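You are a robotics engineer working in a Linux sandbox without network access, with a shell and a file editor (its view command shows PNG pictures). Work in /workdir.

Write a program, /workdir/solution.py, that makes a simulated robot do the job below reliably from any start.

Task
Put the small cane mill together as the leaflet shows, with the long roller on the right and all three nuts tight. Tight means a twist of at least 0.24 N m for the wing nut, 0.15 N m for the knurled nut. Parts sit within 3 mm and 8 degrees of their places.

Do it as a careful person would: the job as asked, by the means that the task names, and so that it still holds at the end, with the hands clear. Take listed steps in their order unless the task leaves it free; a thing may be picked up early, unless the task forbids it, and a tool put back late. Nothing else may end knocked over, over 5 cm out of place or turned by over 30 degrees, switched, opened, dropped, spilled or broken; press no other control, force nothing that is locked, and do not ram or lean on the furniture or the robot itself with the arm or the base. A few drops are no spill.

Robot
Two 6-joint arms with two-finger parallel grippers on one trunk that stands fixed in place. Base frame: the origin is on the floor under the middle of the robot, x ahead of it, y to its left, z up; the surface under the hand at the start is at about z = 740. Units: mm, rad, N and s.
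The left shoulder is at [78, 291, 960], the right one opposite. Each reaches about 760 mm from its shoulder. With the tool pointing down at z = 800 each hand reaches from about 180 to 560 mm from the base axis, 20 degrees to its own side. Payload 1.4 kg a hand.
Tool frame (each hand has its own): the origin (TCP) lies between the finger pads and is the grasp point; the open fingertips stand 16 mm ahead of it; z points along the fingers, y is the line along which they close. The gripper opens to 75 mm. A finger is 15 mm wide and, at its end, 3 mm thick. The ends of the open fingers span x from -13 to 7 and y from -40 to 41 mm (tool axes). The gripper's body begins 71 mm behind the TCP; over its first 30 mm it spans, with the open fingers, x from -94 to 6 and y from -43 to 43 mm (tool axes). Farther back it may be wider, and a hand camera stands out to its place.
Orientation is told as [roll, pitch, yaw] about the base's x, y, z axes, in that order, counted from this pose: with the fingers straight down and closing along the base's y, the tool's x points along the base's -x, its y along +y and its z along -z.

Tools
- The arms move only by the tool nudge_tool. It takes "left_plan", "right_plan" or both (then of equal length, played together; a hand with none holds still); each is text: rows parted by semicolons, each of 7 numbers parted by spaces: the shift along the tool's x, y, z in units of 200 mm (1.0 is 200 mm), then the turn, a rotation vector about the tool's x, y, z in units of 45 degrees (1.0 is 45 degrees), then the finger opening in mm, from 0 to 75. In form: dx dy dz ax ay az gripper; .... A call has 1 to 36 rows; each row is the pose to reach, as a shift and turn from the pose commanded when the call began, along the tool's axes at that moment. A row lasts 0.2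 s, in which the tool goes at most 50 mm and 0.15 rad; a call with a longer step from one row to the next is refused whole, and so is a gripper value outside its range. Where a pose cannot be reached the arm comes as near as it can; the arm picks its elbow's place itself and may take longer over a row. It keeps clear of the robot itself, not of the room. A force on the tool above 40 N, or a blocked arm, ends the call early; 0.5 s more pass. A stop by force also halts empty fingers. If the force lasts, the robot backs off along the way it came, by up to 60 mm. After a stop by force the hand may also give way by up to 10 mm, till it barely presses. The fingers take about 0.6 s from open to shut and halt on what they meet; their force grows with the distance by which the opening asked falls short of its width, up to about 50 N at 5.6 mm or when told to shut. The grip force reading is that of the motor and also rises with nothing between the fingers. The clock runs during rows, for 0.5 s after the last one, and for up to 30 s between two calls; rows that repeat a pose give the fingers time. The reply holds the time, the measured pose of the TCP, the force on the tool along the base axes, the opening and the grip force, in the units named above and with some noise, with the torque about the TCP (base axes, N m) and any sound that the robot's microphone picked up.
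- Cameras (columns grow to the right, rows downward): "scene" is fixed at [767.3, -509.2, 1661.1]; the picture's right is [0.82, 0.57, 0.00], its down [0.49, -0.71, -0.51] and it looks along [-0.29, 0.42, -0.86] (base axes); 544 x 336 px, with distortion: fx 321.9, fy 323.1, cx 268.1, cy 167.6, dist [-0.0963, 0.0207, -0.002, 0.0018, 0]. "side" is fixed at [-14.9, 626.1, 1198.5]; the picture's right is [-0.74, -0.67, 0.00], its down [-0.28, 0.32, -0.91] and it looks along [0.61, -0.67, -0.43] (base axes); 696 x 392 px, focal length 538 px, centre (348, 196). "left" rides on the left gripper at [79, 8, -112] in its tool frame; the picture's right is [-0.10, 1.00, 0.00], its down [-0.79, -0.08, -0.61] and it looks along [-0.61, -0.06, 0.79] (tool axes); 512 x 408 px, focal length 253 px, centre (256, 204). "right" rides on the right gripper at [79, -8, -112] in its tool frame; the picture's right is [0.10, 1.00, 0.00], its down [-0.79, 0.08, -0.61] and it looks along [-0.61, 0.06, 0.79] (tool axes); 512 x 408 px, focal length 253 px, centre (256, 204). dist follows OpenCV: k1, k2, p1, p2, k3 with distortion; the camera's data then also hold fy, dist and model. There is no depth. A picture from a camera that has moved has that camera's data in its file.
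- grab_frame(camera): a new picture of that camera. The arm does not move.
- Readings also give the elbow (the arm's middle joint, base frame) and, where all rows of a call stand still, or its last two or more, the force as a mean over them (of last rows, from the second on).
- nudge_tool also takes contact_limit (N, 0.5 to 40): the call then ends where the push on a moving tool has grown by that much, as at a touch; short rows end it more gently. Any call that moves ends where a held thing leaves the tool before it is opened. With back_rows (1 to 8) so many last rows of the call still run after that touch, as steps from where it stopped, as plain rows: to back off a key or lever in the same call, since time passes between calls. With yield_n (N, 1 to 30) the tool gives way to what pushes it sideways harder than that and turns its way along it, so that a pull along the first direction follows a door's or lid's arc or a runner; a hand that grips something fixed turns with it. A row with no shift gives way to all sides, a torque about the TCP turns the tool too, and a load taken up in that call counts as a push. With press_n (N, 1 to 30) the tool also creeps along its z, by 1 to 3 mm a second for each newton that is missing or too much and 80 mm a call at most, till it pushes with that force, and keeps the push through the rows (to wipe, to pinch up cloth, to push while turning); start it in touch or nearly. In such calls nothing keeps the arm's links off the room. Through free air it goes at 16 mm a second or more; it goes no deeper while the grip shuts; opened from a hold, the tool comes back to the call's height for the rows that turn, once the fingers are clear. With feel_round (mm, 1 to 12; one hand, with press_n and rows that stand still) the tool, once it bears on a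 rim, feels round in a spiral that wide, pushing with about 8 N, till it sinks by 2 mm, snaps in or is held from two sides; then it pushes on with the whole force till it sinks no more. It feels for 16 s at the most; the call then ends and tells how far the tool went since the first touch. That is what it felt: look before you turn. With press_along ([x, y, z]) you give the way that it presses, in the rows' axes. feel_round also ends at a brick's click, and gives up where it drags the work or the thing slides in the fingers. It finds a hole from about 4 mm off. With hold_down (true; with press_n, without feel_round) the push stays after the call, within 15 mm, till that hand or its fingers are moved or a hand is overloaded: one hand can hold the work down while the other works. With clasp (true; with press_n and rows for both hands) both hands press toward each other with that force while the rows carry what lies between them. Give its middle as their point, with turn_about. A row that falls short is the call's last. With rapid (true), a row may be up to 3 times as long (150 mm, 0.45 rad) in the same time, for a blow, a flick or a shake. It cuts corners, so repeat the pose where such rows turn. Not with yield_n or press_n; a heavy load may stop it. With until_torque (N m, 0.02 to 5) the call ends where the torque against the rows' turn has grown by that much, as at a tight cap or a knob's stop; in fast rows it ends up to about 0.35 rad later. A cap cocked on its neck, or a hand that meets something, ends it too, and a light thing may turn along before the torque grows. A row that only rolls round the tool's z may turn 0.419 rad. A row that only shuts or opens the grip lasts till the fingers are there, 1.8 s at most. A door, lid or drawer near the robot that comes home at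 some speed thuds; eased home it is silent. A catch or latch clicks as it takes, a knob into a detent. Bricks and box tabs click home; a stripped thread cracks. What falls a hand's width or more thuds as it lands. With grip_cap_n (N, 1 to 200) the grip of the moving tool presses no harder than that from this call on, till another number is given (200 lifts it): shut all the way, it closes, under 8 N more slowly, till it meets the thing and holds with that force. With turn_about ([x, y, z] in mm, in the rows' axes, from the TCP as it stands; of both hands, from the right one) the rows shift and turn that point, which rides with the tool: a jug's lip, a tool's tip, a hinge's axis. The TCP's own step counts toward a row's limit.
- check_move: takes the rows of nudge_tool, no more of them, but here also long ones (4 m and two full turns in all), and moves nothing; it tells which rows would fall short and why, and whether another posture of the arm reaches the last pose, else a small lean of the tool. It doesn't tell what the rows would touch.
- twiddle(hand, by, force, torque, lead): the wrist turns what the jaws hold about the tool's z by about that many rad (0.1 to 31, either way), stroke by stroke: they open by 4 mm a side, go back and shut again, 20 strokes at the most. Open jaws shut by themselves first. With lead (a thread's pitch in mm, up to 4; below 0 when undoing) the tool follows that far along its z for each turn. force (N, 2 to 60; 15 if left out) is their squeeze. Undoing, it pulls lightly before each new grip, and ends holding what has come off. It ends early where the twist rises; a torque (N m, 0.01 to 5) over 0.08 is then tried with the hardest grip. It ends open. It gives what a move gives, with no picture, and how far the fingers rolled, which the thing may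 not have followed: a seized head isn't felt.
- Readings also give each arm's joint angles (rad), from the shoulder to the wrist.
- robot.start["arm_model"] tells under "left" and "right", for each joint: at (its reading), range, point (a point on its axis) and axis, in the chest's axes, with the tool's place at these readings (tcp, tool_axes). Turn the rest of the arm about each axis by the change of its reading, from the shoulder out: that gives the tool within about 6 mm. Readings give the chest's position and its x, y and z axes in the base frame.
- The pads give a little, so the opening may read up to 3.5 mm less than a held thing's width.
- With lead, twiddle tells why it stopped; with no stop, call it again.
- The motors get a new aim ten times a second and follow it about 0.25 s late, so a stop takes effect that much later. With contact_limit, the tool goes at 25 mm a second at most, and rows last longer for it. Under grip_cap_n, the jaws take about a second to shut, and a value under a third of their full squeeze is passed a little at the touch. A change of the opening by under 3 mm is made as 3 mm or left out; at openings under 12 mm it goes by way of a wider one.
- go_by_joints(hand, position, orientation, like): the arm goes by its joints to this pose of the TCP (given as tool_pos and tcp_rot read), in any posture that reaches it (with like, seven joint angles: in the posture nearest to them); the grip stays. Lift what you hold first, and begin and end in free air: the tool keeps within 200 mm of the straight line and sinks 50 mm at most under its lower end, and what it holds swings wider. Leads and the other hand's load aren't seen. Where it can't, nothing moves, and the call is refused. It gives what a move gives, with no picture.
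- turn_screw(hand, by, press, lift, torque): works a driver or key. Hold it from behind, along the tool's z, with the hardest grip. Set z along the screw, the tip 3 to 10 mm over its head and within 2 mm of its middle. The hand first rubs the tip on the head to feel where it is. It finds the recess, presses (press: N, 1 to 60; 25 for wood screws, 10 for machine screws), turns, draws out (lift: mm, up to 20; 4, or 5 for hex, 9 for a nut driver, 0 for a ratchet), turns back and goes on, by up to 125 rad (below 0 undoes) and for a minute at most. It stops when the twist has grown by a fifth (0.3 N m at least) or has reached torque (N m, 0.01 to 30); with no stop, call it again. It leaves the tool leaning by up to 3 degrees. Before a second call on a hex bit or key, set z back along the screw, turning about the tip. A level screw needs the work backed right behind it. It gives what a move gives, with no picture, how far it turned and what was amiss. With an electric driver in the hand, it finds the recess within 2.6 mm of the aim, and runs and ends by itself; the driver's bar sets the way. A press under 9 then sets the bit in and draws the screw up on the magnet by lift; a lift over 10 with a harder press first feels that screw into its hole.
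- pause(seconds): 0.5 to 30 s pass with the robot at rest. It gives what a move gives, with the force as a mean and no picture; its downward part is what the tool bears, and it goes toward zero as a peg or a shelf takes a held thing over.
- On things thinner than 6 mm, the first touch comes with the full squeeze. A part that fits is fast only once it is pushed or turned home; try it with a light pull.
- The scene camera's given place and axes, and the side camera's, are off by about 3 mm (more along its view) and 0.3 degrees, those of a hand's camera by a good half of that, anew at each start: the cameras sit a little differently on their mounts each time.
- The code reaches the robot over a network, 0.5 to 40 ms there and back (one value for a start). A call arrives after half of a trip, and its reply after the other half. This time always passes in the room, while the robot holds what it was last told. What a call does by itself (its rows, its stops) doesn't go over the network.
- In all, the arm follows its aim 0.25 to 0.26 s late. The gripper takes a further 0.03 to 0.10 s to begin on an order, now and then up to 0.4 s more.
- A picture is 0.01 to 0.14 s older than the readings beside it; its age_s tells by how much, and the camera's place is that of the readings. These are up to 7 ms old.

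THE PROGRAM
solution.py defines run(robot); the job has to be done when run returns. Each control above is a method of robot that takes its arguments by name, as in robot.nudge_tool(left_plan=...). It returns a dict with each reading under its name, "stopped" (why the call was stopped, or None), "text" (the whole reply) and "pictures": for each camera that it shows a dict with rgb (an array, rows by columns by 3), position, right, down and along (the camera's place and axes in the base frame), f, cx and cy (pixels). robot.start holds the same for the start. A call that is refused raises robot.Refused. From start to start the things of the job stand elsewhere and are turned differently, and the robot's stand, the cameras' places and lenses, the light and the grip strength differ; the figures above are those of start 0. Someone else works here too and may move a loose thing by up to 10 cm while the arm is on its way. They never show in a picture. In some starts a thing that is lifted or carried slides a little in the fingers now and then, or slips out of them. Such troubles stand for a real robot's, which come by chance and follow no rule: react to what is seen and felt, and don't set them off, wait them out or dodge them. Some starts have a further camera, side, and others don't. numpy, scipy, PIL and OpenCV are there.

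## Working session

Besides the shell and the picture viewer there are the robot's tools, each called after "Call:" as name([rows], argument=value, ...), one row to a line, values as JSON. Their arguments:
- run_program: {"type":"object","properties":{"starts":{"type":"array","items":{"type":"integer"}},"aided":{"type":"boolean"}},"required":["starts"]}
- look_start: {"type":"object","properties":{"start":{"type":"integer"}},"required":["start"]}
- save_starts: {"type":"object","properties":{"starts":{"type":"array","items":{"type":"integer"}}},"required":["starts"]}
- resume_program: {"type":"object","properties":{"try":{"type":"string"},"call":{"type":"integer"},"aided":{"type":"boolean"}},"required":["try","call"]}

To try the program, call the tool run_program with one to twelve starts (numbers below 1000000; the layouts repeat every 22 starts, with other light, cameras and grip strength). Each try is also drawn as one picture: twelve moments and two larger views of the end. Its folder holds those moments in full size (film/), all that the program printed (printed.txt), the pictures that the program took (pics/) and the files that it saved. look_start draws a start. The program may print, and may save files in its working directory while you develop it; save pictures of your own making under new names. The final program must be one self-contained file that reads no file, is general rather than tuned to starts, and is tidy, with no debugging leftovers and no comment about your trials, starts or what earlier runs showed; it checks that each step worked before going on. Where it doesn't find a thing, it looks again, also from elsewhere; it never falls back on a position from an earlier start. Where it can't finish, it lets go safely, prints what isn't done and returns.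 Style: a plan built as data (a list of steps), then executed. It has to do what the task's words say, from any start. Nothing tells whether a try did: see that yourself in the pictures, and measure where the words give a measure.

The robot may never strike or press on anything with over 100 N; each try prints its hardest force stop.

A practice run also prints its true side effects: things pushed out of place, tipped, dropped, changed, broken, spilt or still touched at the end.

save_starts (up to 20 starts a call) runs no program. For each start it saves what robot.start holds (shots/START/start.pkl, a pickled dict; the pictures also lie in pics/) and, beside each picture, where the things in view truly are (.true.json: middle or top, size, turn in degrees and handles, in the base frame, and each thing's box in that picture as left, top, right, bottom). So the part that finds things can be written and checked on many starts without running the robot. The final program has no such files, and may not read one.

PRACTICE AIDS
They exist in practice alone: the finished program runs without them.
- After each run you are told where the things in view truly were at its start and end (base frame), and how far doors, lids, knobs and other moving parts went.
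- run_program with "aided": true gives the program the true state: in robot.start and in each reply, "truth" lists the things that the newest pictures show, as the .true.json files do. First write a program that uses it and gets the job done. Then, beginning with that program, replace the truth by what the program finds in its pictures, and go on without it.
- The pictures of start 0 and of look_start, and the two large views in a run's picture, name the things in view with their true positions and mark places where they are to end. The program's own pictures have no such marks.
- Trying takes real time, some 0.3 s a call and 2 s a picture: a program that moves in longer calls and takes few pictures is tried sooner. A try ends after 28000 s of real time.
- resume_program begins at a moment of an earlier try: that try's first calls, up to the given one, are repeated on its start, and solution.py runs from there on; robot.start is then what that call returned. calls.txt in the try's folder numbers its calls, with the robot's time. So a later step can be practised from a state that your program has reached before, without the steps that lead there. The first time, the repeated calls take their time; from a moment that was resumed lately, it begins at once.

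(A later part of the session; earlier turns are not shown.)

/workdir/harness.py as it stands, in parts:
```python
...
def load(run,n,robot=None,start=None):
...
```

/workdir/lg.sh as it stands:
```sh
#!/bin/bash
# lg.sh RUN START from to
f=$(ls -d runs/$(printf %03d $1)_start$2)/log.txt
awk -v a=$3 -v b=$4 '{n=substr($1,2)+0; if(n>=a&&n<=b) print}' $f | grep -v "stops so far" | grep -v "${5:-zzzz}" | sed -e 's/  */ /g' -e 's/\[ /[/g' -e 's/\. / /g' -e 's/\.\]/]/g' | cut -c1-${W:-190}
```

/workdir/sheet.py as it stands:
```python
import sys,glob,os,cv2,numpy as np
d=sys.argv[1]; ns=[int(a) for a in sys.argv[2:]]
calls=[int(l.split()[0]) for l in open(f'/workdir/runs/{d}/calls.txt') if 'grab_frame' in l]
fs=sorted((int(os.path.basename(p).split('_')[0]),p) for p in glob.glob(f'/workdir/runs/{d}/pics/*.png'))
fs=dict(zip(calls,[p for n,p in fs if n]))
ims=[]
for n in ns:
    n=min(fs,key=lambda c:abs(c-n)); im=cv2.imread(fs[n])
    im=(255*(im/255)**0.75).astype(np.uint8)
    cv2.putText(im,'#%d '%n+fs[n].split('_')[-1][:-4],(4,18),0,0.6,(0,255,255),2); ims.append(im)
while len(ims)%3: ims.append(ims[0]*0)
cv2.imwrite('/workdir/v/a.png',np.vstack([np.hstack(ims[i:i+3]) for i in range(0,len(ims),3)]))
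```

Call:
run_program(starts=[56,57,58,59,60,61,62,63,64,65,66,67])

```text
start 56: the program ran to its end; ended at 2212 s after 1134 calls; force stops 0; side effects: none; picture: runs/072_start56/film.png
truly, at the start (base frame, mm): brass bush middle [549.0, 111.0, 750.0], turned -97.0 degrees; short roller middle [650.0, 208.0, 799.0], turned -83.0 degrees; mill gear middle [652.0, -118.0, 749.0], turned -119.0 degrees; brass bush middle [539.0, 195.0, 750.0], turned -123.0 degrees; long roller middle [660.0, 137.0, 811.0], turned -83.0 degrees; mill gear middle [672.0, -240.0, 749.0], turned -90.0 degrees; bridge plate middle [451.0, 89.0, 757.0], turned -109.0 degrees; mill crank middle [577.0, -299.0, 770.0], turned -117.0 degrees; drain strainer middle [567.0, 281.0, 755.0], turned -79.0 degrees; wing nut middle [413.0, -109.0, 750.0], turned 13.0 degrees; wing nut middle [431.0, -271.0, 750.0], turned 22.0 degrees; knurled nut middle [364.0, -273.0, 747.0], turned -113.0 degrees; bridge rest middle [451.0, 89.0, 746.0], turned -109.0 degrees
truly, at the end (base frame, mm): brass bush middle [535.0, -74.0, 791.0], turned -87.0 degrees; short roller middle [535.0, -26.0, 838.0], turned -102.0 degrees; mill gear middle [534.0, -75.0, 879.0], turned -168.0 degrees; brass bush middle [535.0, -26.0, 791.0], turned -99.0 degrees; long roller middle [535.0, -74.0, 850.0], turned -168.0 degrees; mill gear middle [535.0, -26.0, 879.0], turned -4.0 degrees; bridge plate middle [535.0, -50.0, 863.0], turned -90.0 degrees; mill crank middle [584.0, -59.0, 919.0], turned 17.0 degrees; drain strainer middle [476.0, -51.0, 795.0], turned -120.0 degrees; wing nut middle [535.0, 35.0, 879.0], turned -12.0 degrees; wing nut middle [535.0, -135.0, 879.0],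 turned 14.0 degrees; knurled nut middle [535.0, -74.0, 910.0], turned 150.0 degrees; bridge rest middle [451.0, 89.0, 746.0], turned -109.0 degrees
find the mill and its parts
put the strainer into the spout
press in the left bush
see that the left bush is home
press in the right bush
see that the right bush is home
stand the short roller on the left
see that the short roller is upright
stand the long roller on the right
see that the long roller is upright
see that the short roller is still upright
lay the bridge plate on
put the left wing nut on
tighten the left wing nut
put the right wing nut on
tighten the right wing nut
put the left gear on
put the right gear on
put the crank on
put the knurled nut on
hold the crank and tighten the knurled nut
turn the crank as the leaflet shows it
see that every part is still in its seat
take the hands away
The mill is put together.

start 57: the program ran to its end; ended at 2371 s after 1208 calls; force stops 0; side effects: none; picture: runs/072_start57/film.png
truly, at the start (base frame, mm): brass bush middle [446.0, 38.0, 750.0], turned -80.0 degrees; short roller middle [642.0, 185.0, 799.0], turned -89.0 degrees; mill gear middle [690.0, -216.0, 749.0], turned -97.0 degrees; brass bush middle [524.0, 130.0, 750.0], turned -59.0 degrees; long roller middle [644.0, 113.0, 811.0], turned -89.0 degrees; mill gear middle [611.0, -370.0, 749.0], turned -59.0 degrees; bridge plate middle [409.0, 192.0, 757.0], turned -92.0 degrees; mill crank middle [409.0, -159.0, 770.0], turned -72.0 degrees; drain strainer middle [478.0, 234.0, 755.0], turned -95.0 degrees; wing nut middle [531.0, -267.0, 750.0], turned -1.0 degrees; wing nut middle [342.0, -248.0, 750.0], turned 46.0 degrees; knurled nut middle [421.0, -385.0, 747.0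], turned -71.0 degrees; bridge rest middle [409.0, 192.0, 746.0], turned -92.0 degrees; drilled block middle [643.0, 149.0, 751.0], turned -89.0 degrees
truly, at the end (base frame, mm): brass bush middle [535.0, -26.0, 791.0], turned -51.0 degrees; short roller middle [535.0, -26.0, 838.0], turned -102.0 degrees; mill gear middle [535.0, -75.0, 879.0], turned -76.0 degrees; brass bush middle [535.0, -74.0, 791.0], turned -84.0 degrees; long roller middle [535.0, -74.0, 850.0], turned -166.0 degrees; mill gear middle [535.0, -26.0, 879.0], turned -4.0 degrees; bridge plate middle [534.0, -50.0, 863.0], turned -90.0 degrees; mill crank middle [584.0, -60.0, 919.0], turned 17.0 degrees; drain strainer middle [476.0, -51.0, 795.0], turned -138.0 degrees; wing nut middle [535.0, -135.0, 879.0], turned 17.0 degrees; wing nut middle [535.0, 35.0, 879.0], turned -8.0 degrees; knurled nut middle [535.0, -74.0, 910.0], turned -106.0 degrees; bridge rest middle [410.0, 192.0, 746.0], turned -92.0 degrees
find the mill and its parts
put the strainer into the spout
press in the left bush
see that the left bush is home
press in the right bush
see that the right bush is home
stand the short roller on the left
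see that the short roller is upright
stand the long roller on the right
see that the long roller is upright
see that the short roller is still upright
lay the bridge plate on
put the left wing nut on
tighten the left wing nut
put the right wing nut on
tighten the right wing nut
put the left gear on
put the right gear on
  the right arm was stopped: stopped in row 7 (right hand): the held thing left the tool; the commanded pose is now the measured one
put the right gear on
put the crank on
  the right arm was stopped: stopped in row 6 (right hand): the held thing left the tool; the commanded pose is now the measured one
put the crank on
put the knurled nut on
hold the crank and tighten the knurled nut
turn the crank as the leaflet shows it
see that every part is still in its seat
take the hands away
The mill is put together.

start 58: the program ran to its end; ended at 2383 s after 1232 calls; force stops 0; side effects: none; picture: runs/072_start58/film.png
truly, at the start (base frame, mm): brass bush middle [482.0, 122.0, 750.0], turned -105.0 degrees; short roller middle [621.0, 215.0, 799.0], turned -81.0 degrees; mill gear middle [618.0, -230.0, 749.0], turned -93.0 degrees; brass bush middle [516.0, 188.0, 750.0], turned -69.0 degrees; long roller middle [632.0, 144.0, 811.0], turned -81.0 degrees; mill gear middle [636.0, -341.0, 749.0], turned -91.0 degrees; bridge plate middle [389.0, 147.0, 757.0], turned -61.0 degrees; mill crank middle [544.0, -273.0, 770.0], turned -82.0 degrees; drain strainer middle [535.0, 263.0, 755.0], turned -110.0 degrees; wing nut middle [367.0, -139.0, 750.0], turned 3.0 degrees; wing nut middle [348.0, -260.0, 750.0], turned 1.0 degrees; knurled nut middle [483.0, -371.0, 747.0], turned -60.0 degrees; bridge rest middle [389.0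, 147.0, 746.0], turned -61.0 degrees; drilled block middle [627.0, 179.0, 751.0], turned -81.0 degrees
truly, at the end (base frame, mm): brass bush middle [535.0, -26.0, 791.0], turned -111.0 degrees; short roller middle [535.0, -26.0, 838.0], turned -106.0 degrees; mill gear middle [534.0, -74.0, 879.0], turned -72.0 degrees; brass bush middle [535.0, -74.0, 791.0], turned -97.0 degrees; long roller middle [534.0, -74.0, 851.0], turned -164.0 degrees; mill gear middle [535.0, -26.0, 880.0], turned -9.0 degrees; bridge plate middle [535.0, -49.0, 863.0], turned 90.0 degrees; mill crank middle [584.0, -59.0, 919.0], turned 16.0 degrees; drain strainer middle [476.0, -51.0, 795.0], turned -152.0 degrees; wing nut middle [535.0, 35.0, 879.0], turned -21.0 degrees; wing nut middle [535.0, -135.0, 879.0], turned 16.0 degrees; knurled nut middle [534.0, -74.0, 910.0], turned -134.0 degrees; bridge rest middle [389.0, 146.0, 746.0], turned -61.0 degrees
find the mill and its parts
put the strainer into the spout
press in the left bush
see that the left bush is home
press in the right bush
see that the right bush is home
stand the short roller on the left
see that the short roller is upright
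stand the long roller on the right
see that the long roller is upright
see that the short roller is still upright
lay the bridge plate on
put the left wing nut on
tighten the left wing nut
put the right wing nut on
tighten the right wing nut
put the left gear on
put the right gear on
put the crank on
put the knurled nut on
hold the crank and tighten the knurled nut
turn the crank as the leaflet shows it
see that every part is still in its seat
take the hands away
The mill is put together.

start 59: the program ran to its end; ended at 2062 s after 1061 calls; force stops 0; side effects: none; picture: runs/072_start59/film.png
truly, at the start (base frame, mm): brass bush middle [443.0, 29.0, 750.0], turned -61.0 degrees; short roller middle [619.0, 237.0, 799.0], turned -67.0 degrees; mill gear middle [641.0, -239.0, 749.0], turned -83.0 degrees; brass bush middle [547.0, 103.0, 750.0], turned -90.0 degrees; long roller middle [647.0, 170.0, 811.0], turned -67.0 degrees; mill gear middle [641.0, -318.0, 749.0], turned -97.0 degrees; bridge plate middle [435.0, 233.0, 757.0], turned -68.0 degrees; mill crank middle [568.0, -311.0, 770.0], turned -93.0 degrees; drain strainer middle [541.0, 216.0, 755.0], turned -65.0 degrees; wing nut middle [501.0, -234.0, 750.0], turned 3.0 degrees; wing nut middle [475.0, -340.0, 750.0], turned 30.0 degrees; knurled nut middle [521.0, -394.0, 747.0], turned -119.0 degrees; bridge rest middle [435.0, 233.0, 746.0], turned -68.0 degrees
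truly, at the end (base frame, mm): brass bush middle [535.0, -26.0, 791.0], turned -33.0 degrees; short roller middle [535.0, -26.0, 838.0], turned -101.0 degrees; mill gear middle [535.0, -26.0, 879.0], turned -4.0 degrees; long roller middle [534.0, -75.0, 850.0], turned -167.0 degrees; mill gear middle [535.0, -75.0, 879.0], turned -77.0 degrees; bridge plate middle [534.0, -51.0, 863.0], turned -90.0 degrees; mill crank middle [584.0, -60.0, 919.0], turned 16.0 degrees; drain strainer middle [476.0, -50.0, 795.0], turned -97.0 degrees; wing nut middle [535.0, 35.0, 879.0], turned -14.0 degrees; wing nut middle [535.0, -135.0, 879.0], turned 17.0 degrees; knurled nut middle [534.0, -75.0, 910.0], turned -100.0 degrees; bridge rest middle [435.0, 233.0, 746.0], turned -68.0 degrees
find the mill and its parts
put the strainer into the spout
press in the left bush
see that the left bush is home
press in the right bush
see that the right bush is home
stand the short roller on the left
see that the short roller is upright
stand the long roller on the right
see that the long roller is upright
see that the short roller is still upright
lay the bridge plate on
put the left wing nut on
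tighten the left wing nut
put the right wing nut on
tighten the right wing nut
put the left gear on
put the right gear on
put the crank on
put the knurled nut on
hold the crank and tighten the knurled nut
turn the crank as the leaflet shows it
see that every part is still in its seat
take the hands away
The mill is put together.

start 60: the program ran to its end; ended at 2096 s after 1082 calls; force stops 0; side effects: none; picture: runs/072_start60/film.png
truly, at the start (base frame, mm): brass bush middle [426.0, 26.0, 750.0], turned -110.0 degrees; short roller middle [666.0, 164.0, 799.0], turned -112.0 degrees; mill gear middle [649.0, -230.0, 749.0], turned -93.0 degrees; brass bush middle [519.0, 134.0, 750.0], turned -102.0 degrees; long roller middle [639.0, 97.0, 811.0], turned -112.0 degrees; mill gear middle [653.0, -337.0, 749.0], turned -66.0 degrees; bridge plate middle [449.0, 194.0, 757.0], turned -98.0 degrees; mill crank middle [551.0, -284.0, 770.0], turned -105.0 degrees; drain strainer middle [542.0, 290.0, 755.0], turned -70.0 degrees; wing nut middle [362.0, -131.0, 750.0], turned 3.0 degrees; wing nut middle [398.0, -177.0, 750.0], turned 34.0 degrees; knurled nut middle [404.0, -254.0, 747.0], turned -113.0 degrees; bridge rest middle [449.0, 194.0, 746.0], turned -98.0 degrees
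truly, at the end (base frame, mm): brass bush middle [535.0, -26.0, 791.0], turned -73.0 degrees; short roller middle [536.0, -26.0, 838.0], turned -104.0 degrees; mill gear middle [537.0, -26.0, 880.0], turned -6.0 degrees; brass bush middle [535.0, -75.0, 791.0], turned -137.0 degrees; long roller middle [535.0, -75.0, 850.0], turned -171.0 degrees; mill gear middle [535.0, -75.0, 879.0], turned -77.0 degrees; bridge plate middle [536.0, -51.0, 863.0], turned -90.0 degrees; mill crank middle [585.0, -61.0, 919.0], turned 15.0 degrees; drain strainer middle [477.0, -50.0, 795.0], turned -101.0 degrees; wing nut middle [535.0, 35.0, 879.0], turned -11.0 degrees; wing nut middle [535.0, -135.0, 879.0], turned 18.0 degrees; knurled nut middle [535.0, -75.0, 910.0], turned -119.0 degrees; bridge rest middle [449.0, 194.0, 746.0], turned -98.0 degrees
find the mill and its parts
put the strainer into the spout
  the strainer is not where it was
put the strainer into the spout
press in the left bush
see that the left bush is home
press in the right bush
see that the right bush is home
stand the short roller on the left
see that the short roller is upright
stand the long roller on the right
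see that the long roller is upright
see that the short roller is still upright
lay the bridge plate on
put the left wing nut on
tighten the left wing nut
put the right wing nut on
tighten the right wing nut
put the left gear on
put the right gear on
put the crank on
put the knurled nut on
hold the crank and tighten the knurled nut
turn the crank as the leaflet shows it
see that every part is still in its seat
take the hands away
The mill is put together.

start 61: the program ran to its end; ended at 2158 s after 1109 calls; force stops 0; side effects: none; picture: runs/072_start61/film.png
truly, at the start (base frame, mm): brass bush middle [505.0, 117.0, 750.0], turned -121.0 degrees; short roller middle [662.0, 238.0, 799.0], turned -108.0 degrees; mill gear middle [668.0, -141.0, 749.0], turned -92.0 degrees; brass bush middle [491.0, 191.0, 750.0], turned -70.0 degrees; long roller middle [640.0, 169.0, 811.0], turned -108.0 degrees; mill gear middle [635.0, -279.0, 749.0], turned -118.0 degrees; bridge plate middle [361.0, 92.0, 757.0], turned -52.0 degrees; mill crank middle [545.0, -270.0, 770.0], turned -111.0 degrees; drain strainer middle [548.0, 266.0, 755.0], turned -80.0 degrees; wing nut middle [418.0, -161.0, 750.0], turned -55.0 degrees; wing nut middle [416.0, -249.0, 750.0], turned 42.0 degrees; knurled nut middle [346.0, -305.0, 747.0], turned -128.0 degrees
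truly, at the end (base frame, mm): brass bush middle [534.0, -26.0, 791.0], turned -117.0 degrees; short roller middle [535.0, -26.0, 838.0], turned -104.0 degrees; mill gear middle [534.0, -75.0, 879.0], turned -74.0 degrees; brass bush middle [535.0, -74.0, 791.0], turned -91.0 degrees; long roller middle [535.0, -74.0, 850.0], turned -164.0 degrees; mill gear middle [535.0, -26.0, 880.0], turned -6.0 degrees; bridge plate middle [535.0, -50.0, 863.0], turned -90.0 degrees; mill crank middle [583.0, -58.0, 919.0], turned 19.0 degrees; drain strainer middle [475.0, -50.0, 795.0], turned -118.0 degrees; wing nut middle [535.0, 35.0, 879.0], turned -12.0 degrees; wing nut middle [535.0, -135.0, 879.0], turned 14.0 degrees; knurled nut middle [535.0, -74.0, 910.0], turned 128.0 degrees; bridge rest middle [362.0, 92.0, 746.0], turned -52.0 degrees
find the mill and its parts
put the strainer into the spout
press in the left bush
see that the left bush is home
press in the right bush
see that the right bush is home
stand the short roller on the left
see that the short roller is upright
stand the long roller on the right
see that the long roller is upright
see that the short roller is still upright
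lay the bridge plate on
put the left wing nut on
tighten the left wing nut
put the right wing nut on
tighten the right wing nut
put the left gear on
put the right gear on
put the crank on
put the knurled nut on
hold the crank and tighten the knurled nut
turn the crank as the leaflet shows it
see that every part is still in its seat
take the hands away
The mill is put together.

start 62: the program ran to its end; ended at 2243 s after 1196 calls; force stops 0; side effects: none; picture: runs/072_start62/film.png
truly, at the start (base frame, mm): brass bush middle [540.0, 104.0, 750.0], turned -67.0 degrees; short roller middle [623.0, 198.0, 799.0], turned -78.0 degrees; mill gear middle [668.0, -198.0, 749.0], turned -66.0 degrees; brass bush middle [455.0, 203.0, 750.0], turned -99.0 degrees; long roller middle [639.0, 128.0, 811.0], turned -78.0 degrees; mill gear middle [673.0, -300.0, 749.0], turned -108.0 degrees; bridge plate middle [349.0, 103.0, 757.0], turned -72.0 degrees; mill crank middle [554.0, -306.0, 770.0], turned -106.0 degrees; drain strainer middle [477.0, 138.0, 755.0], turned -54.0 degrees; wing nut middle [385.0, -171.0, 750.0], turned -29.0 degrees; wing nut middle [359.0, -271.0, 750.0], turned -9.0 degrees; knurled nut middle [422.0, -259.0, 747.0], turned -86.0 degrees; bridge rest middle [349.0, 103.0, 746.0], turned -72.0 degrees; drilled block middle [631.0, 163.0, 751.0], turned -78.0 degrees
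truly, at the end (base frame, mm): brass bush middle [535.0, -74.0, 791.0], turned -52.0 degrees; short roller middle [535.0, -26.0, 838.0], turned -101.0 degrees; mill gear middle [535.0, -75.0, 879.0], turned -75.0 degrees; brass bush middle [534.0, -26.0, 791.0], turned -86.0 degrees; long roller middle [535.0, -74.0, 850.0], turned -165.0 degrees; mill gear middle [535.0, -26.0, 880.0], turned -4.0 degrees; bridge plate middle [534.0, -51.0, 863.0], turned -90.0 degrees; mill crank middle [584.0, -59.0, 919.0], turned 18.0 degrees; drain strainer middle [476.0, -50.0, 795.0], turned -75.0 degrees; wing nut middle [535.0, 35.0, 879.0], turned -19.0 degrees; wing nut middle [535.0, -135.0, 879.0], turned 13.0 degrees; knurled nut middle [535.0, -74.0, 910.0], turned 58.0 degrees; bridge rest middle [349.0, 103.0, 746.0], turned -72.0 degrees
find the mill and its parts
put the strainer into the spout
press in the left bush
see that the left bush is home
press in the right bush
see that the right bush is home
stand the short roller on the left
see that the short roller is upright
stand the long roller on the right
see that the long roller is upright
see that the short roller is still upright
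lay the bridge plate on
put the left wing nut on
tighten the left wing nut
put the right wing nut on
tighten the right wing nut
put the left gear on
put the right gear on
put the crank on
put the knurled nut on
  the right arm was stopped: stopped in row 6 (right hand): the held thing left the tool; the commanded pose is now the measured one
put the knurled nut on
  the fingers do not get to the knurled nut
put the knurled nut on
  the fingers do not get to the knurled nut
put the knurled nut on
hold the crank and tighten the knurled nut
turn the crank as the leaflet shows it
see that every part is still in its seat
take the hands away
The mill is put together.

start 63: the program ran to its end; ended at 2210 s after 1143 calls; force stops 0; side effects: none; picture: runs/072_start63/film.png
truly, at the start (base frame, mm): brass bush middle [544.0, 102.0, 750.0], turned -105.0 degrees; short roller middle [643.0, 137.0, 799.0], turned -89.0 degrees; mill gear middle [685.0, -111.0, 749.0], turned -108.0 degrees; brass bush middle [529.0, 191.0, 750.0], turned -62.0 degrees; long roller middle [645.0, 65.0, 811.0], turned -89.0 degrees; mill gear middle [623.0, -281.0, 749.0], turned -93.0 degrees; bridge plate middle [416.0, 158.0, 757.0], turned -65.0 degrees; mill crank middle [550.0, -311.0, 770.0], turned -104.0 degrees; drain strainer middle [524.0, 261.0, 755.0], turned -56.0 degrees; wing nut middle [417.0, -134.0, 750.0], turned -1.0 degrees; wing nut middle [441.0, -183.0, 750.0], turned 20.0 degrees; knurled nut middle [390.0, -303.0, 747.0], turned -97.0 degrees; bridge rest middle [416.0, 158.0, 746.0], turned -65.0 degrees
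truly, at the end (base frame, mm): brass bush middle [535.0, -26.0, 791.0], turned -39.0 degrees; short roller middle [535.0, -26.0, 838.0], turned -103.0 degrees; mill gear middle [534.0, -75.0, 879.0], turned -168.0 degrees; brass bush middle [534.0, -74.0, 791.0], turned -87.0 degrees; long roller middle [534.0, -74.0, 850.0], turned -168.0 degrees; mill gear middle [535.0, -26.0, 880.0], turned -5.0 degrees; bridge plate middle [535.0, -50.0, 863.0], turned 90.0 degrees; mill crank middle [583.0, -60.0, 919.0], turned 17.0 degrees; drain strainer middle [476.0, -51.0, 795.0], turned -98.0 degrees; wing nut middle [535.0, 35.0, 879.0], turned -11.0 degrees; wing nut middle [535.0, -135.0, 879.0], turned 17.0 degrees; knurled nut middle [534.0, -74.0, 910.0], turned 177.0 degrees; bridge rest middle [417.0, 158.0, 746.0], turned -65.0 degrees
find the mill and its parts
put the strainer into the spout
press in the left bush
see that the left bush is home
press in the right bush
see that the right bush is home
stand the short roller on the left
see that the short roller is upright
stand the long roller on the right
see that the long roller is upright
see that the short roller is still upright
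lay the bridge plate on
put the left wing nut on
tighten the left wing nut
put the right wing nut on
tighten the right wing nut
put the left gear on
put the right gear on
put the crank on
put the knurled nut on
hold the crank and tighten the knurled nut
turn the crank as the leaflet shows it
see that every part is still in its seat
take the hands away
The mill is put together.

start 64: the program ran to its end; ended at 2189 s after 1113 calls; force stops 0; side effects: none; picture: runs/072_start64/film.png
truly, at the start (base frame, mm): brass bush middle [433.0, 2.0, 750.0], turned -111.0 degrees; short roller middle [633.0, 212.0, 799.0], turned -70.0 degrees; mill gear middle [667.0, -105.0, 749.0], turned -56.0 degrees; brass bush middle [534.0, 183.0, 750.0], turned -101.0 degrees; long roller middle [657.0, 144.0, 811.0], turned -70.0 degrees; mill gear middle [636.0, -198.0, 749.0], turned -82.0 degrees; bridge plate middle [432.0, 222.0, 757.0], turned -75.0 degrees; mill crank middle [530.0, -252.0, 770.0], turned -84.0 degrees; drain strainer middle [558.0, 267.0, 755.0], turned -79.0 degrees; wing nut middle [403.0, -110.0, 750.0], turned -42.0 degrees; wing nut middle [362.0, -199.0, 750.0], turned 9.0 degrees; knurled nut middle [580.0, -306.0, 747.0], turned -121.0 degrees; bridge rest middle [432.0, 222.0, 746.0], turned -75.0 degrees; drilled block middle [645.0, 178.0, 751.0], turned -70.0 degrees
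truly, at the end (base frame, mm): brass bush middle [534.0, -26.0, 791.0], turned -31.0 degrees; short roller middle [535.0, -26.0, 838.0], turned -106.0 degrees; mill gear middle [534.0, -74.0, 879.0], turned -73.0 degrees; brass bush middle [535.0, -74.0, 791.0], turned -127.0 degrees; long roller middle [534.0, -74.0, 850.0], turned -165.0 degrees; mill gear middle [535.0, -26.0, 880.0], turned -8.0 degrees; bridge plate middle [535.0, -50.0, 863.0], turned -90.0 degrees; mill crank middle [583.0, -59.0, 919.0], turned 18.0 degrees; drain strainer middle [476.0, -50.0, 795.0], turned -158.0 degrees; wing nut middle [535.0, 35.0, 879.0], turned -22.0 degrees; wing nut middle [535.0, -135.0, 879.0], turned 16.0 degrees; knurled nut middle [534.0, -74.0, 910.0], turned -93.0 degrees; bridge rest middle [433.0, 222.0, 746.0], turned -75.0 degrees
find the mill and its parts
put the strainer into the spout
press in the left bush
see that the left bush is home
press in the right bush
see that the right bush is home
stand the short roller on the left
see that the short roller is upright
stand the long roller on the right
see that the long roller is upright
see that the short roller is still upright
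lay the bridge plate on
put the left wing nut on
tighten the left wing nut
put the right wing nut on
tighten the right wing nut
put the left gear on
put the right gear on
put the crank on
put the knurled nut on
hold the crank and tighten the knurled nut
turn the crank as the leaflet shows it
see that every part is still in its seat
take the hands away
The mill is put together.

start 65: the program ran to its end; ended at 2205 s after 1117 calls; force stops 0; side effects: none; picture: runs/072_start65/film.png
truly, at the start (base frame, mm): brass bush middle [534.0, 102.0, 750.0], turned -102.0 degrees; short roller middle [646.0, 171.0, 799.0], turned -88.0 degrees; mill gear middle [660.0, -213.0, 749.0], turned -94.0 degrees; brass bush middle [488.0, 96.0, 750.0], turned -78.0 degrees; long roller middle [648.0, 99.0, 811.0], turned -88.0 degrees; mill gear middle [635.0, -300.0, 749.0], turned -73.0 degrees; bridge plate middle [442.0, 240.0, 757.0], turned -60.0 degrees; mill crank middle [549.0, -253.0, 770.0], turned -74.0 degrees; drain strainer middle [566.0, 169.0, 755.0], turned -118.0 degrees; wing nut middle [417.0, -153.0, 750.0], turned -7.0 degrees; wing nut middle [377.0, -303.0, 750.0], turned -19.0 degrees; knurled nut middle [402.0, -351.0, 747.0], turned -124.0 degrees; bridge rest middle [442.0, 240.0, 746.0], turned -60.0 degrees; drilled block middle [647.0, 135.0, 751.0], turned -88.0 degrees
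truly, at the end (base frame, mm): brass bush middle [535.0, -74.0, 791.0], turned -81.0 degrees; short roller middle [535.0, -26.0, 838.0], turned -101.0 degrees; mill gear middle [535.0, -26.0, 880.0], turned -3.0 degrees; brass bush middle [534.0, -26.0, 791.0], turned -61.0 degrees; long roller middle [535.0, -74.0, 850.0], turned -163.0 degrees; mill gear middle [535.0, -74.0, 879.0], turned -73.0 degrees; bridge plate middle [535.0, -50.0, 863.0], turned -89.0 degrees; mill crank middle [584.0, -59.0, 919.0], turned 17.0 degrees; drain strainer middle [476.0, -50.0, 795.0], turned -150.0 degrees; wing nut middle [535.0, 35.0, 879.0], turned -9.0 degrees; wing nut middle [535.0, -135.0, 879.0], turned 19.0 degrees; knurled nut middle [535.0, -74.0, 910.0], turned 160.0 degrees; bridge rest middle [443.0, 240.0, 746.0], turned -60.0 degrees
find the mill and its parts
put the strainer into the spout
press in the left bush
see that the left bush is home
press in the right bush
see that the right bush is home
stand the short roller on the left
see that the short roller is upright
stand the long roller on the right
see that the long roller is upright
see that the short roller is still upright
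lay the bridge plate on
  the right arm was stopped: stopped in row 11 (right hand): the held thing left the tool; the commanded pose is now the measured one
lay the bridge plate on
put the left wing nut on
tighten the left wing nut
put the right wing nut on
tighten the right wing nut
put the left gear on
put the right gear on
put the crank on
put the knurled nut on
hold the crank and tighten the knurled nut
turn the crank as the leaflet shows it
see that every part is still in its seat
take the hands away
The mill is put together.

start 66: the program ran to its end; ended at 2000 s after 1031 calls; force stops 0; side effects: none; picture: runs/072_start66/film.png
truly, at the start (base frame, mm): brass bush middle [416.0, 31.0, 750.0], turned -126.0 degrees; short roller middle [654.0, 249.0, 799.0], turned -104.0 degrees; mill gear middle [620.0, -220.0, 749.0], turned -90.0 degrees; brass bush middle [558.0, 138.0, 750.0], turned -115.0 degrees; long roller middle [637.0, 179.0, 811.0], turned -104.0 degrees; mill gear middle [619.0, -304.0, 749.0], turned -97.0 degrees; bridge plate middle [439.0, 191.0, 757.0], turned -51.0 degrees; mill crank middle [553.0, -306.0, 770.0], turned -95.0 degrees; drain strainer middle [549.0, 247.0, 755.0], turned -99.0 degrees; wing nut middle [401.0, -101.0, 750.0], turned -23.0 degrees; wing nut middle [412.0, -284.0, 750.0], turned 30.0 degrees; knurled nut middle [344.0, -231.0, 747.0], turned -108.0 degrees; bridge rest middle [439.0, 191.0, 746.0], turned -51.0 degrees; drilled block middle [646.0, 214.0, 751.0], turned -104.0 degrees
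truly, at the end (base frame, mm): brass bush middle [535.0, -26.0, 791.0], turned -114.0 degrees; short roller middle [536.0, -26.0, 838.0], turned -104.0 degrees; mill gear middle [536.0, -26.0, 880.0], turned -6.0 degrees; long roller middle [535.0, -74.0, 851.0], turned -167.0 degrees; mill gear middle [535.0, -74.0, 879.0], turned -75.0 degrees; bridge plate middle [536.0, -51.0, 863.0], turned 90.0 degrees; mill crank middle [584.0, -60.0, 919.0], turned 16.0 degrees; drain strainer middle [476.0, -50.0, 795.0], turned -125.0 degrees; wing nut middle [535.0, 35.0, 879.0], turned -15.0 degrees; wing nut middle [535.0, -135.0, 879.0], turned 20.0 degrees; knurled nut middle [535.0, -74.0, 910.0], turned -123.0 degrees; bridge rest middle [440.0, 191.0, 746.0], turned -51.0 degrees
find the mill and its parts
put the strainer into the spout
press in the left bush
see that the left bush is home
press in the right bush
see that the right bush is home
stand the short roller on the left
see that the short roller is upright
stand the long roller on the right
see that the long roller is upright
see that the short roller is still upright
lay the bridge plate on
put the left wing nut on
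tighten the left wing nut
put the right wing nut on
tighten the right wing nut
put the left gear on
put the right gear on
  the gear is not where it was
put the right gear on
put the crank on
put the knurled nut on
hold the crank and tighten the knurled nut
turn the crank as the leaflet shows it
see that every part is still in its seat
take the hands away
The mill is put together.

start 67: the program ran to its end; ended at 2112 s after 1080 calls; force stops 0; side effects: none; picture: runs/072_start67/film.png
truly, at the start (base frame, mm): brass bush middle [515.0, 104.0, 750.0], turned -84.0 degrees; short roller middle [616.0, 187.0, 799.0], turned -82.0 degrees; mill gear middle [625.0, -230.0, 749.0], turned -62.0 degrees; brass bush middle [522.0, 198.0, 750.0], turned -92.0 degrees; long roller middle [626.0, 115.0, 811.0], turned -82.0 degrees; mill gear middle [626.0, -347.0, 749.0], turned -69.0 degrees; bridge plate middle [408.0, 129.0, 757.0], turned -124.0 degrees; mill crank middle [538.0, -299.0, 770.0], turned -100.0 degrees; drain strainer middle [535.0, 256.0, 755.0], turned -68.0 degrees; wing nut middle [407.0, -122.0, 750.0], turned 4.0 degrees; wing nut middle [342.0, -199.0, 750.0], turned 8.0 degrees; knurled nut middle [371.0, -319.0, 747.0], turned -88.0 degrees; bridge rest middle [408.0, 129.0, 746.0], turned -124.0 degrees; drilled block middle [621.0, 151.0, 751.0], turned -82.0 degrees
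truly, at the end (base frame, mm): brass bush middle [535.0, -74.0, 791.0], turned -83.0 degrees; short roller middle [535.0, -26.0, 838.0], turned -103.0 degrees; mill gear middle [535.0, -26.0, 880.0], turned -6.0 degrees; brass bush middle [535.0, -26.0, 791.0], turned -81.0 degrees; long roller middle [535.0, -74.0, 850.0], turned -167.0 degrees; mill gear middle [534.0, -75.0, 879.0], turned -76.0 degrees; bridge plate middle [535.0, -50.0, 863.0], turned -90.0 degrees; mill crank middle [584.0, -61.0, 919.0], turned 15.0 degrees; drain strainer middle [477.0, -50.0, 795.0], turned -94.0 degrees; wing nut middle [535.0, 35.0, 879.0], turned -9.0 degrees; wing nut middle [535.0, -135.0, 879.0], turned 18.0 degrees; knurled nut middle [535.0, -74.0, 910.0], turned 145.0 degrees; bridge rest middle [408.0, 129.0, 746.0], turned -124.0 degrees
find the mill and its parts
put the strainer into the spout
press in the left bush
see that the left bush is home
press in the right bush
see that the right bush is home
stand the short roller on the left
see that the short roller is upright
stand the long roller on the right
see that the long roller is upright
see that the short roller is still upright
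lay the bridge plate on
put the left wing nut on
tighten the left wing nut
put the right wing nut on
tighten the right wing nut
put the left gear on
put the right gear on
put the crank on
put the knurled nut on
hold the crank and tighten the knurled nut
turn the crank as the leaflet shows it
see that every part is still in its seat
take the hands away
The mill is put together.
```

```bash
cd /workdir; python3 - <<'EOF'
import cv2,glob,numpy as np
out=[]
for s in (59,66):
    d=f'/workdir/runs/072_start{s}'
    print(s,sorted(x.split('/')[-1] for x in glob.glob(d+'/film/*'))[-4:])
    im=cv2.imread(d+'/film.png'); out.append(im[600:])
cv2.imwrite('/workdir/v/a.png',np.vstack(out))
EOF
```

```text
59 ['08_1100s.png', '09_1432s.png', '10_1762s.png', '11_2062s.png']
66 ['08_1118s.png', '09_1380s.png', '10_1697s.png', '11_2000s.png']
```

View /workdir/v/a.png

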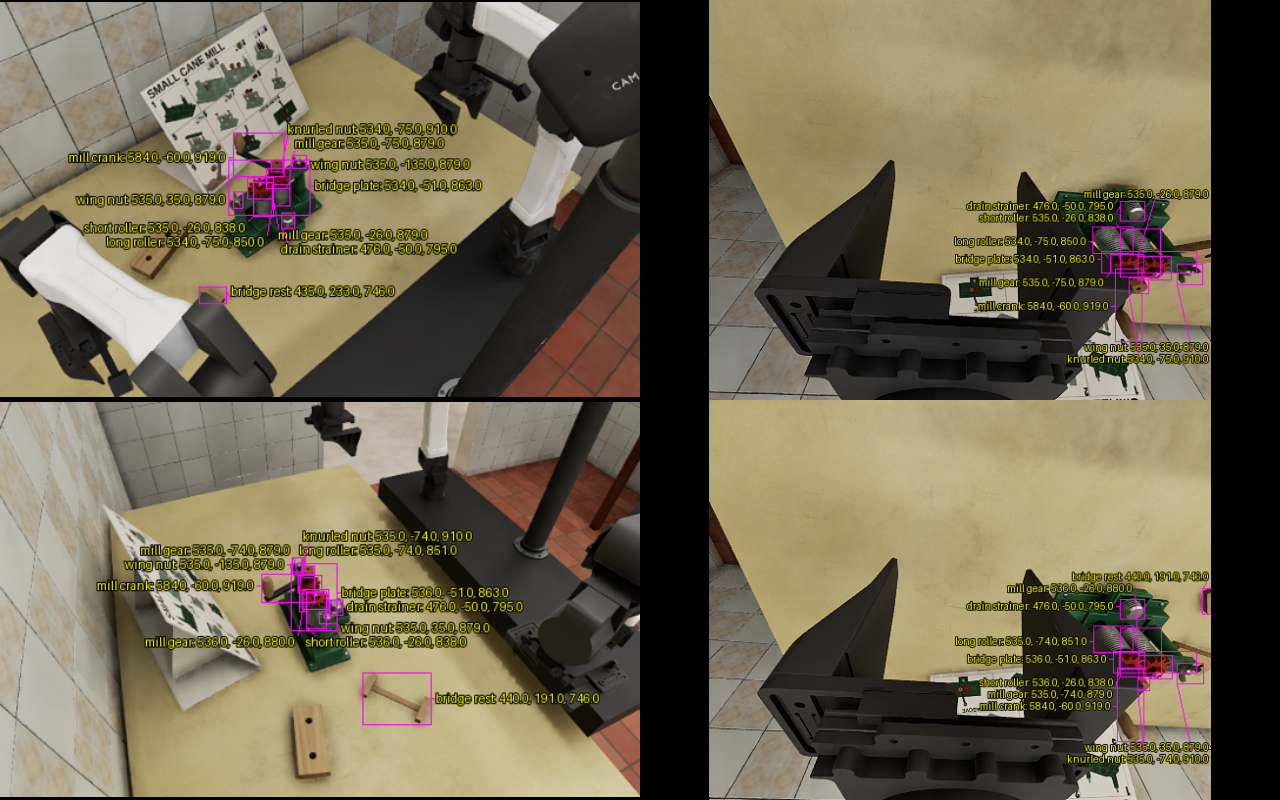

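```bash
cd /workdir && python3 - <<'EOF'
import cv2,glob,os,json,numpy as np
rows=[]
for s in (59,66):
    d=f'/workdir/runs/072_start{s}'
    calls=[l.split() for l in open(d+'/calls.txt') if 'grab_frame' in l]
    fs=[p for n,p in sorted((int(os.path.basename(p).split('_')[0]),p) for p in glob.glob(d+'/pics/*.png')) if n]
    cand=[]
    for c,p in zip(calls,fs):
        j=json.load(open(p[:-3]+'json')); v=np.array([535,-74,797])-j['position']
        R=np.array([j['right'],j['down'],j['along']]); q=R@v; px=j['f']*q[:2]/q[2]+[j['cx'],j['cy']]
        el=np.degrees(np.arctan2(-v[2],np.hypot(*v[:2])))
        if float(c[1])>400 and q[2]>0 and 30<px[0]<480 and 25<px[1]<380 and v[0]>40 and np.linalg.norm(v)<330: cand.append((el,float(c[1]),p,px,np.linalg.norm(v)))
    cand.sort(key=lambda c:c[0]); pick=[]
    for c in cand:
        if all(abs(c[1]-o[1])>60 for o in pick): pick.append(c)
    ims=[]
    for el,t,p,px,dist in sorted(pick[:4],key=lambda c:c[1]):
        im=cv2.imread(p); im=(255*(im/255)**0.7).astype(np.uint8)
        im=cv2.resize(cv2.getRectSubPix(im,(130,110),tuple(map(float,px))),None,fx=2.6,fy=2.6,interpolation=cv2.INTER_CUBIC)[::-1,::-1].copy()
        cv2.putText(im,f'{s} {t:.0f}s',(4,18),0,0.6,(0,255,255),2); ims.append(im)
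    while len(ims)<4: ims.append(ims[0]*0)
    rows.append(np.hstack(ims))
cv2.imwrite('/workdir/v/a.png',np.vstack(rows))
EOF
for r in "70 50" "70 53" "66 45" "66 46" "66 48"; do set -- $r; n=$(grep "===== 2[01] turn the crank" runs/0$1_start$2/log.txt | head -1 | cut -d' ' -f1 | tr -d '#'); echo "-- $r"; ./lg.sh $1 $2 $n 9999 | grep "crank OK\|crank uns\|drag" | sed -e 's/mill 0\.[0-9]* //' -e 's/F \[[^]]*\]//' | cut -c1-110; done
```

```text
-- 70 50
#1160 2217s look r crank OK 0.47/166 [0 -24.7 149.4] lean 0.9 yaw 46 
#1166 2226s drag r moved [-2.8 3.2 -0.1] turn -30  M [0.03 -0.01 0.22] open 24.4
#1169 2230s look r crank OK 0.65/260 [-0.5 -24.9 149.5] lean 0.2 yaw 16 
-- 70 53
#1106 2175s look r crank OK 0.57/260 [-0.3 -24.2 149.3] lean 0.6 yaw 43 
#1110 2181s drag r moved [-3.8 1.8 -0 ] turn -27  M [-0.02 0.12 0.19] open 24.6
#1113 2185s look r crank OK 0.68/260 [-0.4 -24.8 149.6] lean 0.3 yaw 16 
-- 66 45
#1083 2123s look r crank OK 0.59/234 [-0.1 -24.8 149.5] lean 0.9 yaw 43 
#1087 2130s drag r moved [-3.1 1.9 -0.4] turn -27  M [0.05 0.02 0.23] open 23.3
#1090 2133s look r crank OK 0.67/260 [-0.5 -24.9 149.7] lean 0.4 yaw 26 
#1096 2142s drag r moved [-1.9 0.1 -0.2] turn -10  M [-0.01 0.08 0.2 ] open 24.4
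#1099 2146s look r crank OK 0.70/260 [-0.5 -25.4 150 ] lean 0.4 yaw 16 
-- 66 46
#1060 2073s look r crank OK 0.49/236 [-0.2 -25.3 150.6] lean 1.0 yaw 46 
#1066 2083s drag r moved [-3.5 1.4 0 ] turn -29  M [-0.05 0.06 0.24] open 23.0
#1069 2086s look r crank OK 0.69/260 [-0.3 -25.3 149.9] lean 0.1 yaw 16 
-- 66 48
#1378 2555s look r crank OK 0.47/154 [-0.6 -23.5 148.6] lean 2.4 yaw 46 
#1388 2571s drag r moved [-2.2 2.6 0.7] turn -29  M [0.11 -0.07 0.26] open 24.7
#1391 2575s look r crank OK 0.58/260 [-0.6 -23.2 149.1] lean 0.6 yaw 15 
```

View /workdir/v/a.png

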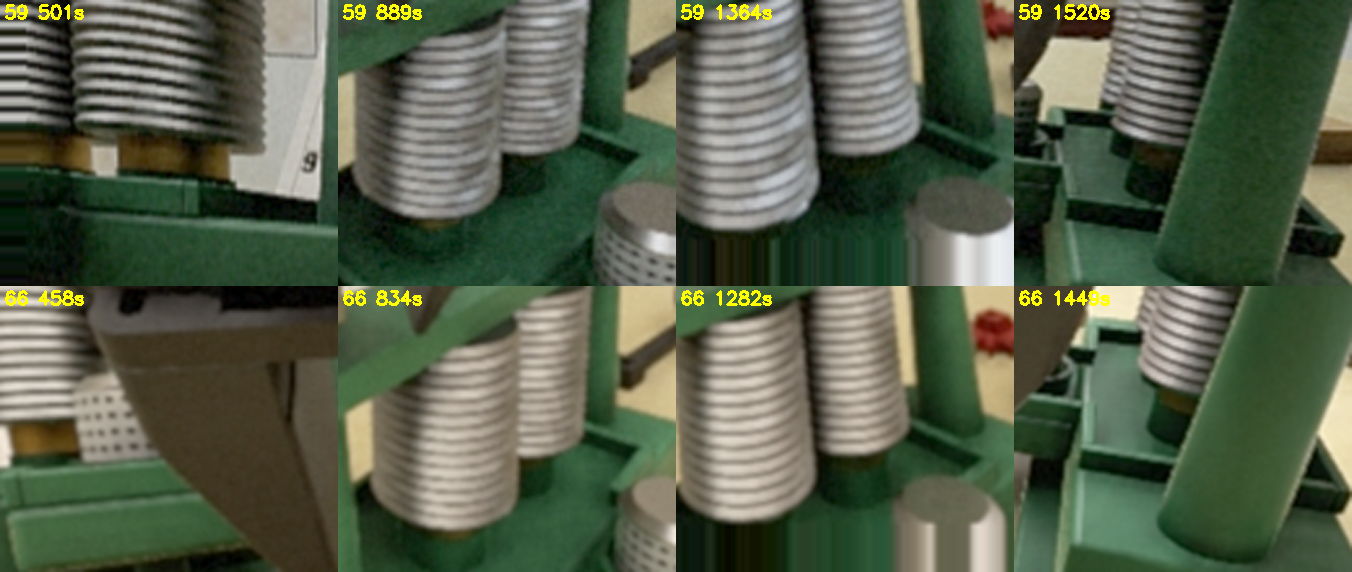

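```bash
cd /workdir && python3 - <<'EOF'
import glob,os,json,numpy as np
d='/workdir/runs/072_start62'
calls=[l.split() for l in open(d+'/calls.txt') if 'grab_frame' in l]
fs=[p for n,p in sorted((int(os.path.basename(p).split('_')[0]),p) for p in glob.glob(d+'/pics/*.png')) if n]
for c,p in zip(calls,fs):
    if 1590<float(c[1])<1850:
        j=json.load(open(p[:-3]+'json')); print(c[0],c[1][:-2],p.split('_')[-1][0],*np.round(j['position']).astype(int),end=' | ')
EOF
```

```text
845 1590 r 324 -213 1061 | 848 1595 r 204 -131 961 | 851 1600 r 231 -271 999 | 854 1605 r 201 -458 954 | 857 1608 r 221 -404 836 | 860 1611 r 221 -407 804 | 863 1617 r 245 -419 780 | 865 1620 r 244 -421 780 | 867 1623 r 245 -420 780 | 869 1626 r 244 -420 780 | 871 1629 r 240 -418 780 | 873 1632 r 239 -418 780 | 880 1644 r 212 -388 859 | 883 1646 r 210 -388 828 | 886 1651 r 219 -395 805 | 888 1654 r 218 -392 804 | 890 1657 r 215 -391 804 | 892 1660 r 220 -395 805 | 894 1663 r 221 -395 805 | 896 1666 r 223 -397 806 | 903 1679 r 220 -404 835 | 906 1681 r 216 -402 803 | 909 1686 r 216 -401 781 | 911 1689 r 217 -402 781 | 913 1692 r 222 -403 780 | 915 1696 r 220 -401 781 | 917 1697 r 219 -400 781 | 919 1700 r 219 -401 816 | 922 1707 r 433 -177 974 | 926 1716 r 435 -165 954 | 927 1716 l 336 86 971 | 940 1752 r 431 -175 952 | 941 1752 l 336 85 972 | 948 1767 r 428 -177 964 | 949 1767 l 336 85 972 | 951 1770 r 433 -177 950 | 952 1770 l 336 85 973 | 955 1776 r 433 -178 950 | 956 1776 l 336 85 972 | 961 1782 r 432 -177 942 | 962 1782 l 336 85 972 | 965 1787 r 433 -177 969 | 966 1787 l 336 85 972 | 972 1797 l 544 118 926 | 975 1803 l 547 120 876 | 977 1806 l 547 120 874 | 982 1815 r 524 -215 1010 | 985 1820 r 523 -211 967 | 987 1824 r 525 -213 964 | 
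```

```bash
cd /workdir && python3 sheet.py 072_start62 851 860 863 873 886 896 && python3 - <<'EOF'
import cv2
im=cv2.imread('/workdir/v/a.png'); cv2.imwrite('/workdir/v/a.png',cv2.resize(im,None,fx=0.8,fy=0.8,interpolation=cv2.INTER_AREA))
EOF
```

```text
(no output)
```

View /workdir/v/a.png

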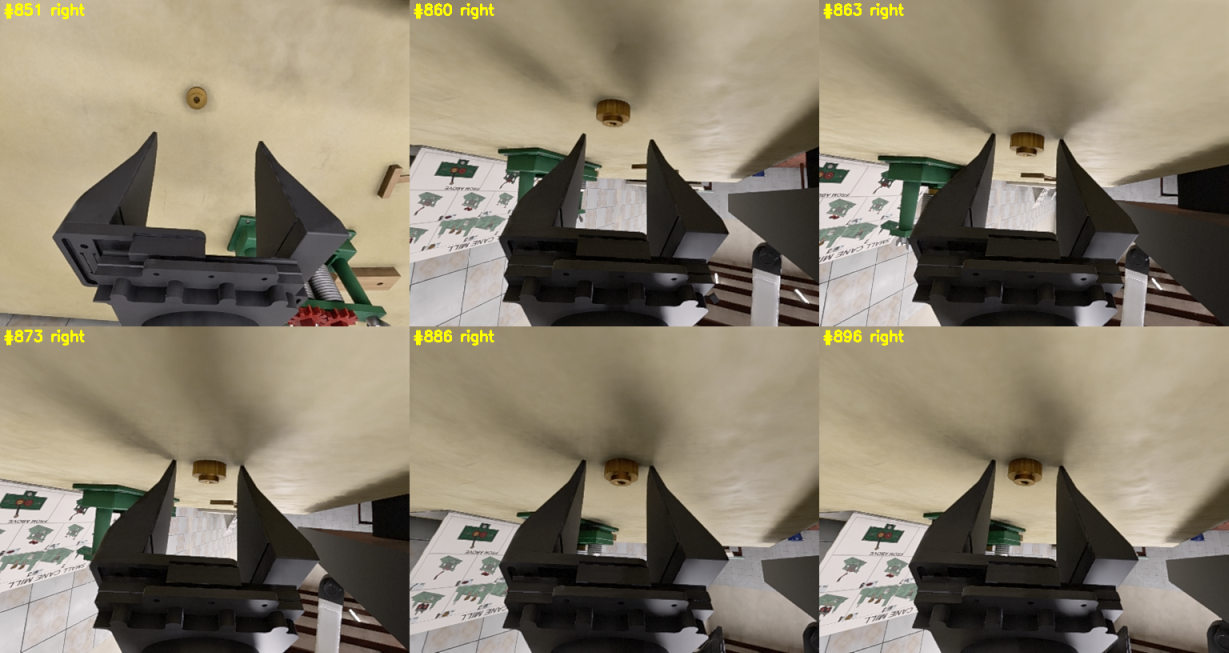

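```bash
cd /workdir && python3 - <<'EOF'
import cv2,glob,os,json,numpy as np
def crops(s,sel):
    d=f'/workdir/runs/072_start{s}'
    calls=[l.split() for l in open(d+'/calls.txt') if 'grab_frame' in l]
    fs=[p for n,p in sorted((int(os.path.basename(p).split('_')[0]),p) for p in glob.glob(d+'/pics/*.png')) if n]
    if sel is None:
        print([(c[0],c[1],p.split('_')[-1][0],round(json.load(open(p[:-3]+'json'))['position'][2])) for c,p in zip(calls,fs) if 1535<float(c[1])<1592]); return
    out=[]
    for c,p in zip(calls,fs):
        if int(c[0]) in sel:
            im=cv2.imread(p); im=(255*(im/255)**0.7).astype(np.uint8)
            im=cv2.resize(im[100:230,190:330],None,fx=2.2,fy=2.2,interpolation=cv2.INTER_CUBIC)[::-1,::-1].copy()
            cv2.putText(im,f'{s} #{c[0]}',(4,18),0,0.6,(0,255,255),2); out.append(im)
    return out
crops(62,None)
d='/workdir/runs/072_start62'
n=[int(l.split()[0]) for l in open(d+'/calls.txt') if 'grab_frame' in l and 1535<float(l.split()[1])<1589]
a=crops(62,n[-5:-1]); b=crops(62,[860,873,919,926])
cv2.imwrite('/workdir/v/a.png',np.vstack([np.hstack(a),np.hstack(b)]))
EOF
python3 sheet.py 072_start62 927 956 1100 1130 1185 1192 >/dev/null 2>&1 || true; cp v/a.png v/b.png
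```

```text
[('804', '1539.6', 'r', 933), ('805', '1539.7', 'l', 957), ('808', '1544.1', 'r', 955), ('809', '1544.3', 'l', 957), ('815', '1557.2', 'r', 861), ('818', '1559.7', 'r', 827), ('821', '1564.3', 'r', 803), ('823', '1565.6', 'r', 803), ('825', '1568.7', 'r', 839), ('836', '1582.3', 'r', 1071), ('839', '1584.6', 'r', 1072), ('842', '1587.3', 'r', 1061), ('845', '1590.2', 'r', 1061)]
```

```bash
cd /workdir && python3 - <<'EOF'
import cv2,glob,os,json,numpy as np
d='/workdir/runs/072_start62'
calls=[int(l.split()[0]) for l in open(d+'/calls.txt') if 'grab_frame' in l]
fs=dict(zip(calls,[p for n,p in sorted((int(os.path.basename(p).split('_')[0]),p) for p in glob.glob(d+'/pics/*.png')) if n]))
def crop(n):
    im=cv2.imread(fs[n]); im=(255*(im/255)**0.7).astype(np.uint8)
    im=cv2.resize(im[100:230,190:330],None,fx=2.2,fy=2.2,interpolation=cv2.INTER_CUBIC)[::-1,::-1].copy()
    cv2.putText(im,f'#{n}',(4,18),0,0.6,(0,255,255),2); return im
cv2.imwrite('/workdir/v/a.png',np.vstack([np.hstack([crop(n) for n in row]) for row in ((815,818,821,825),(860,873,919,955))]))
EOF
```

```text
(no output)
```

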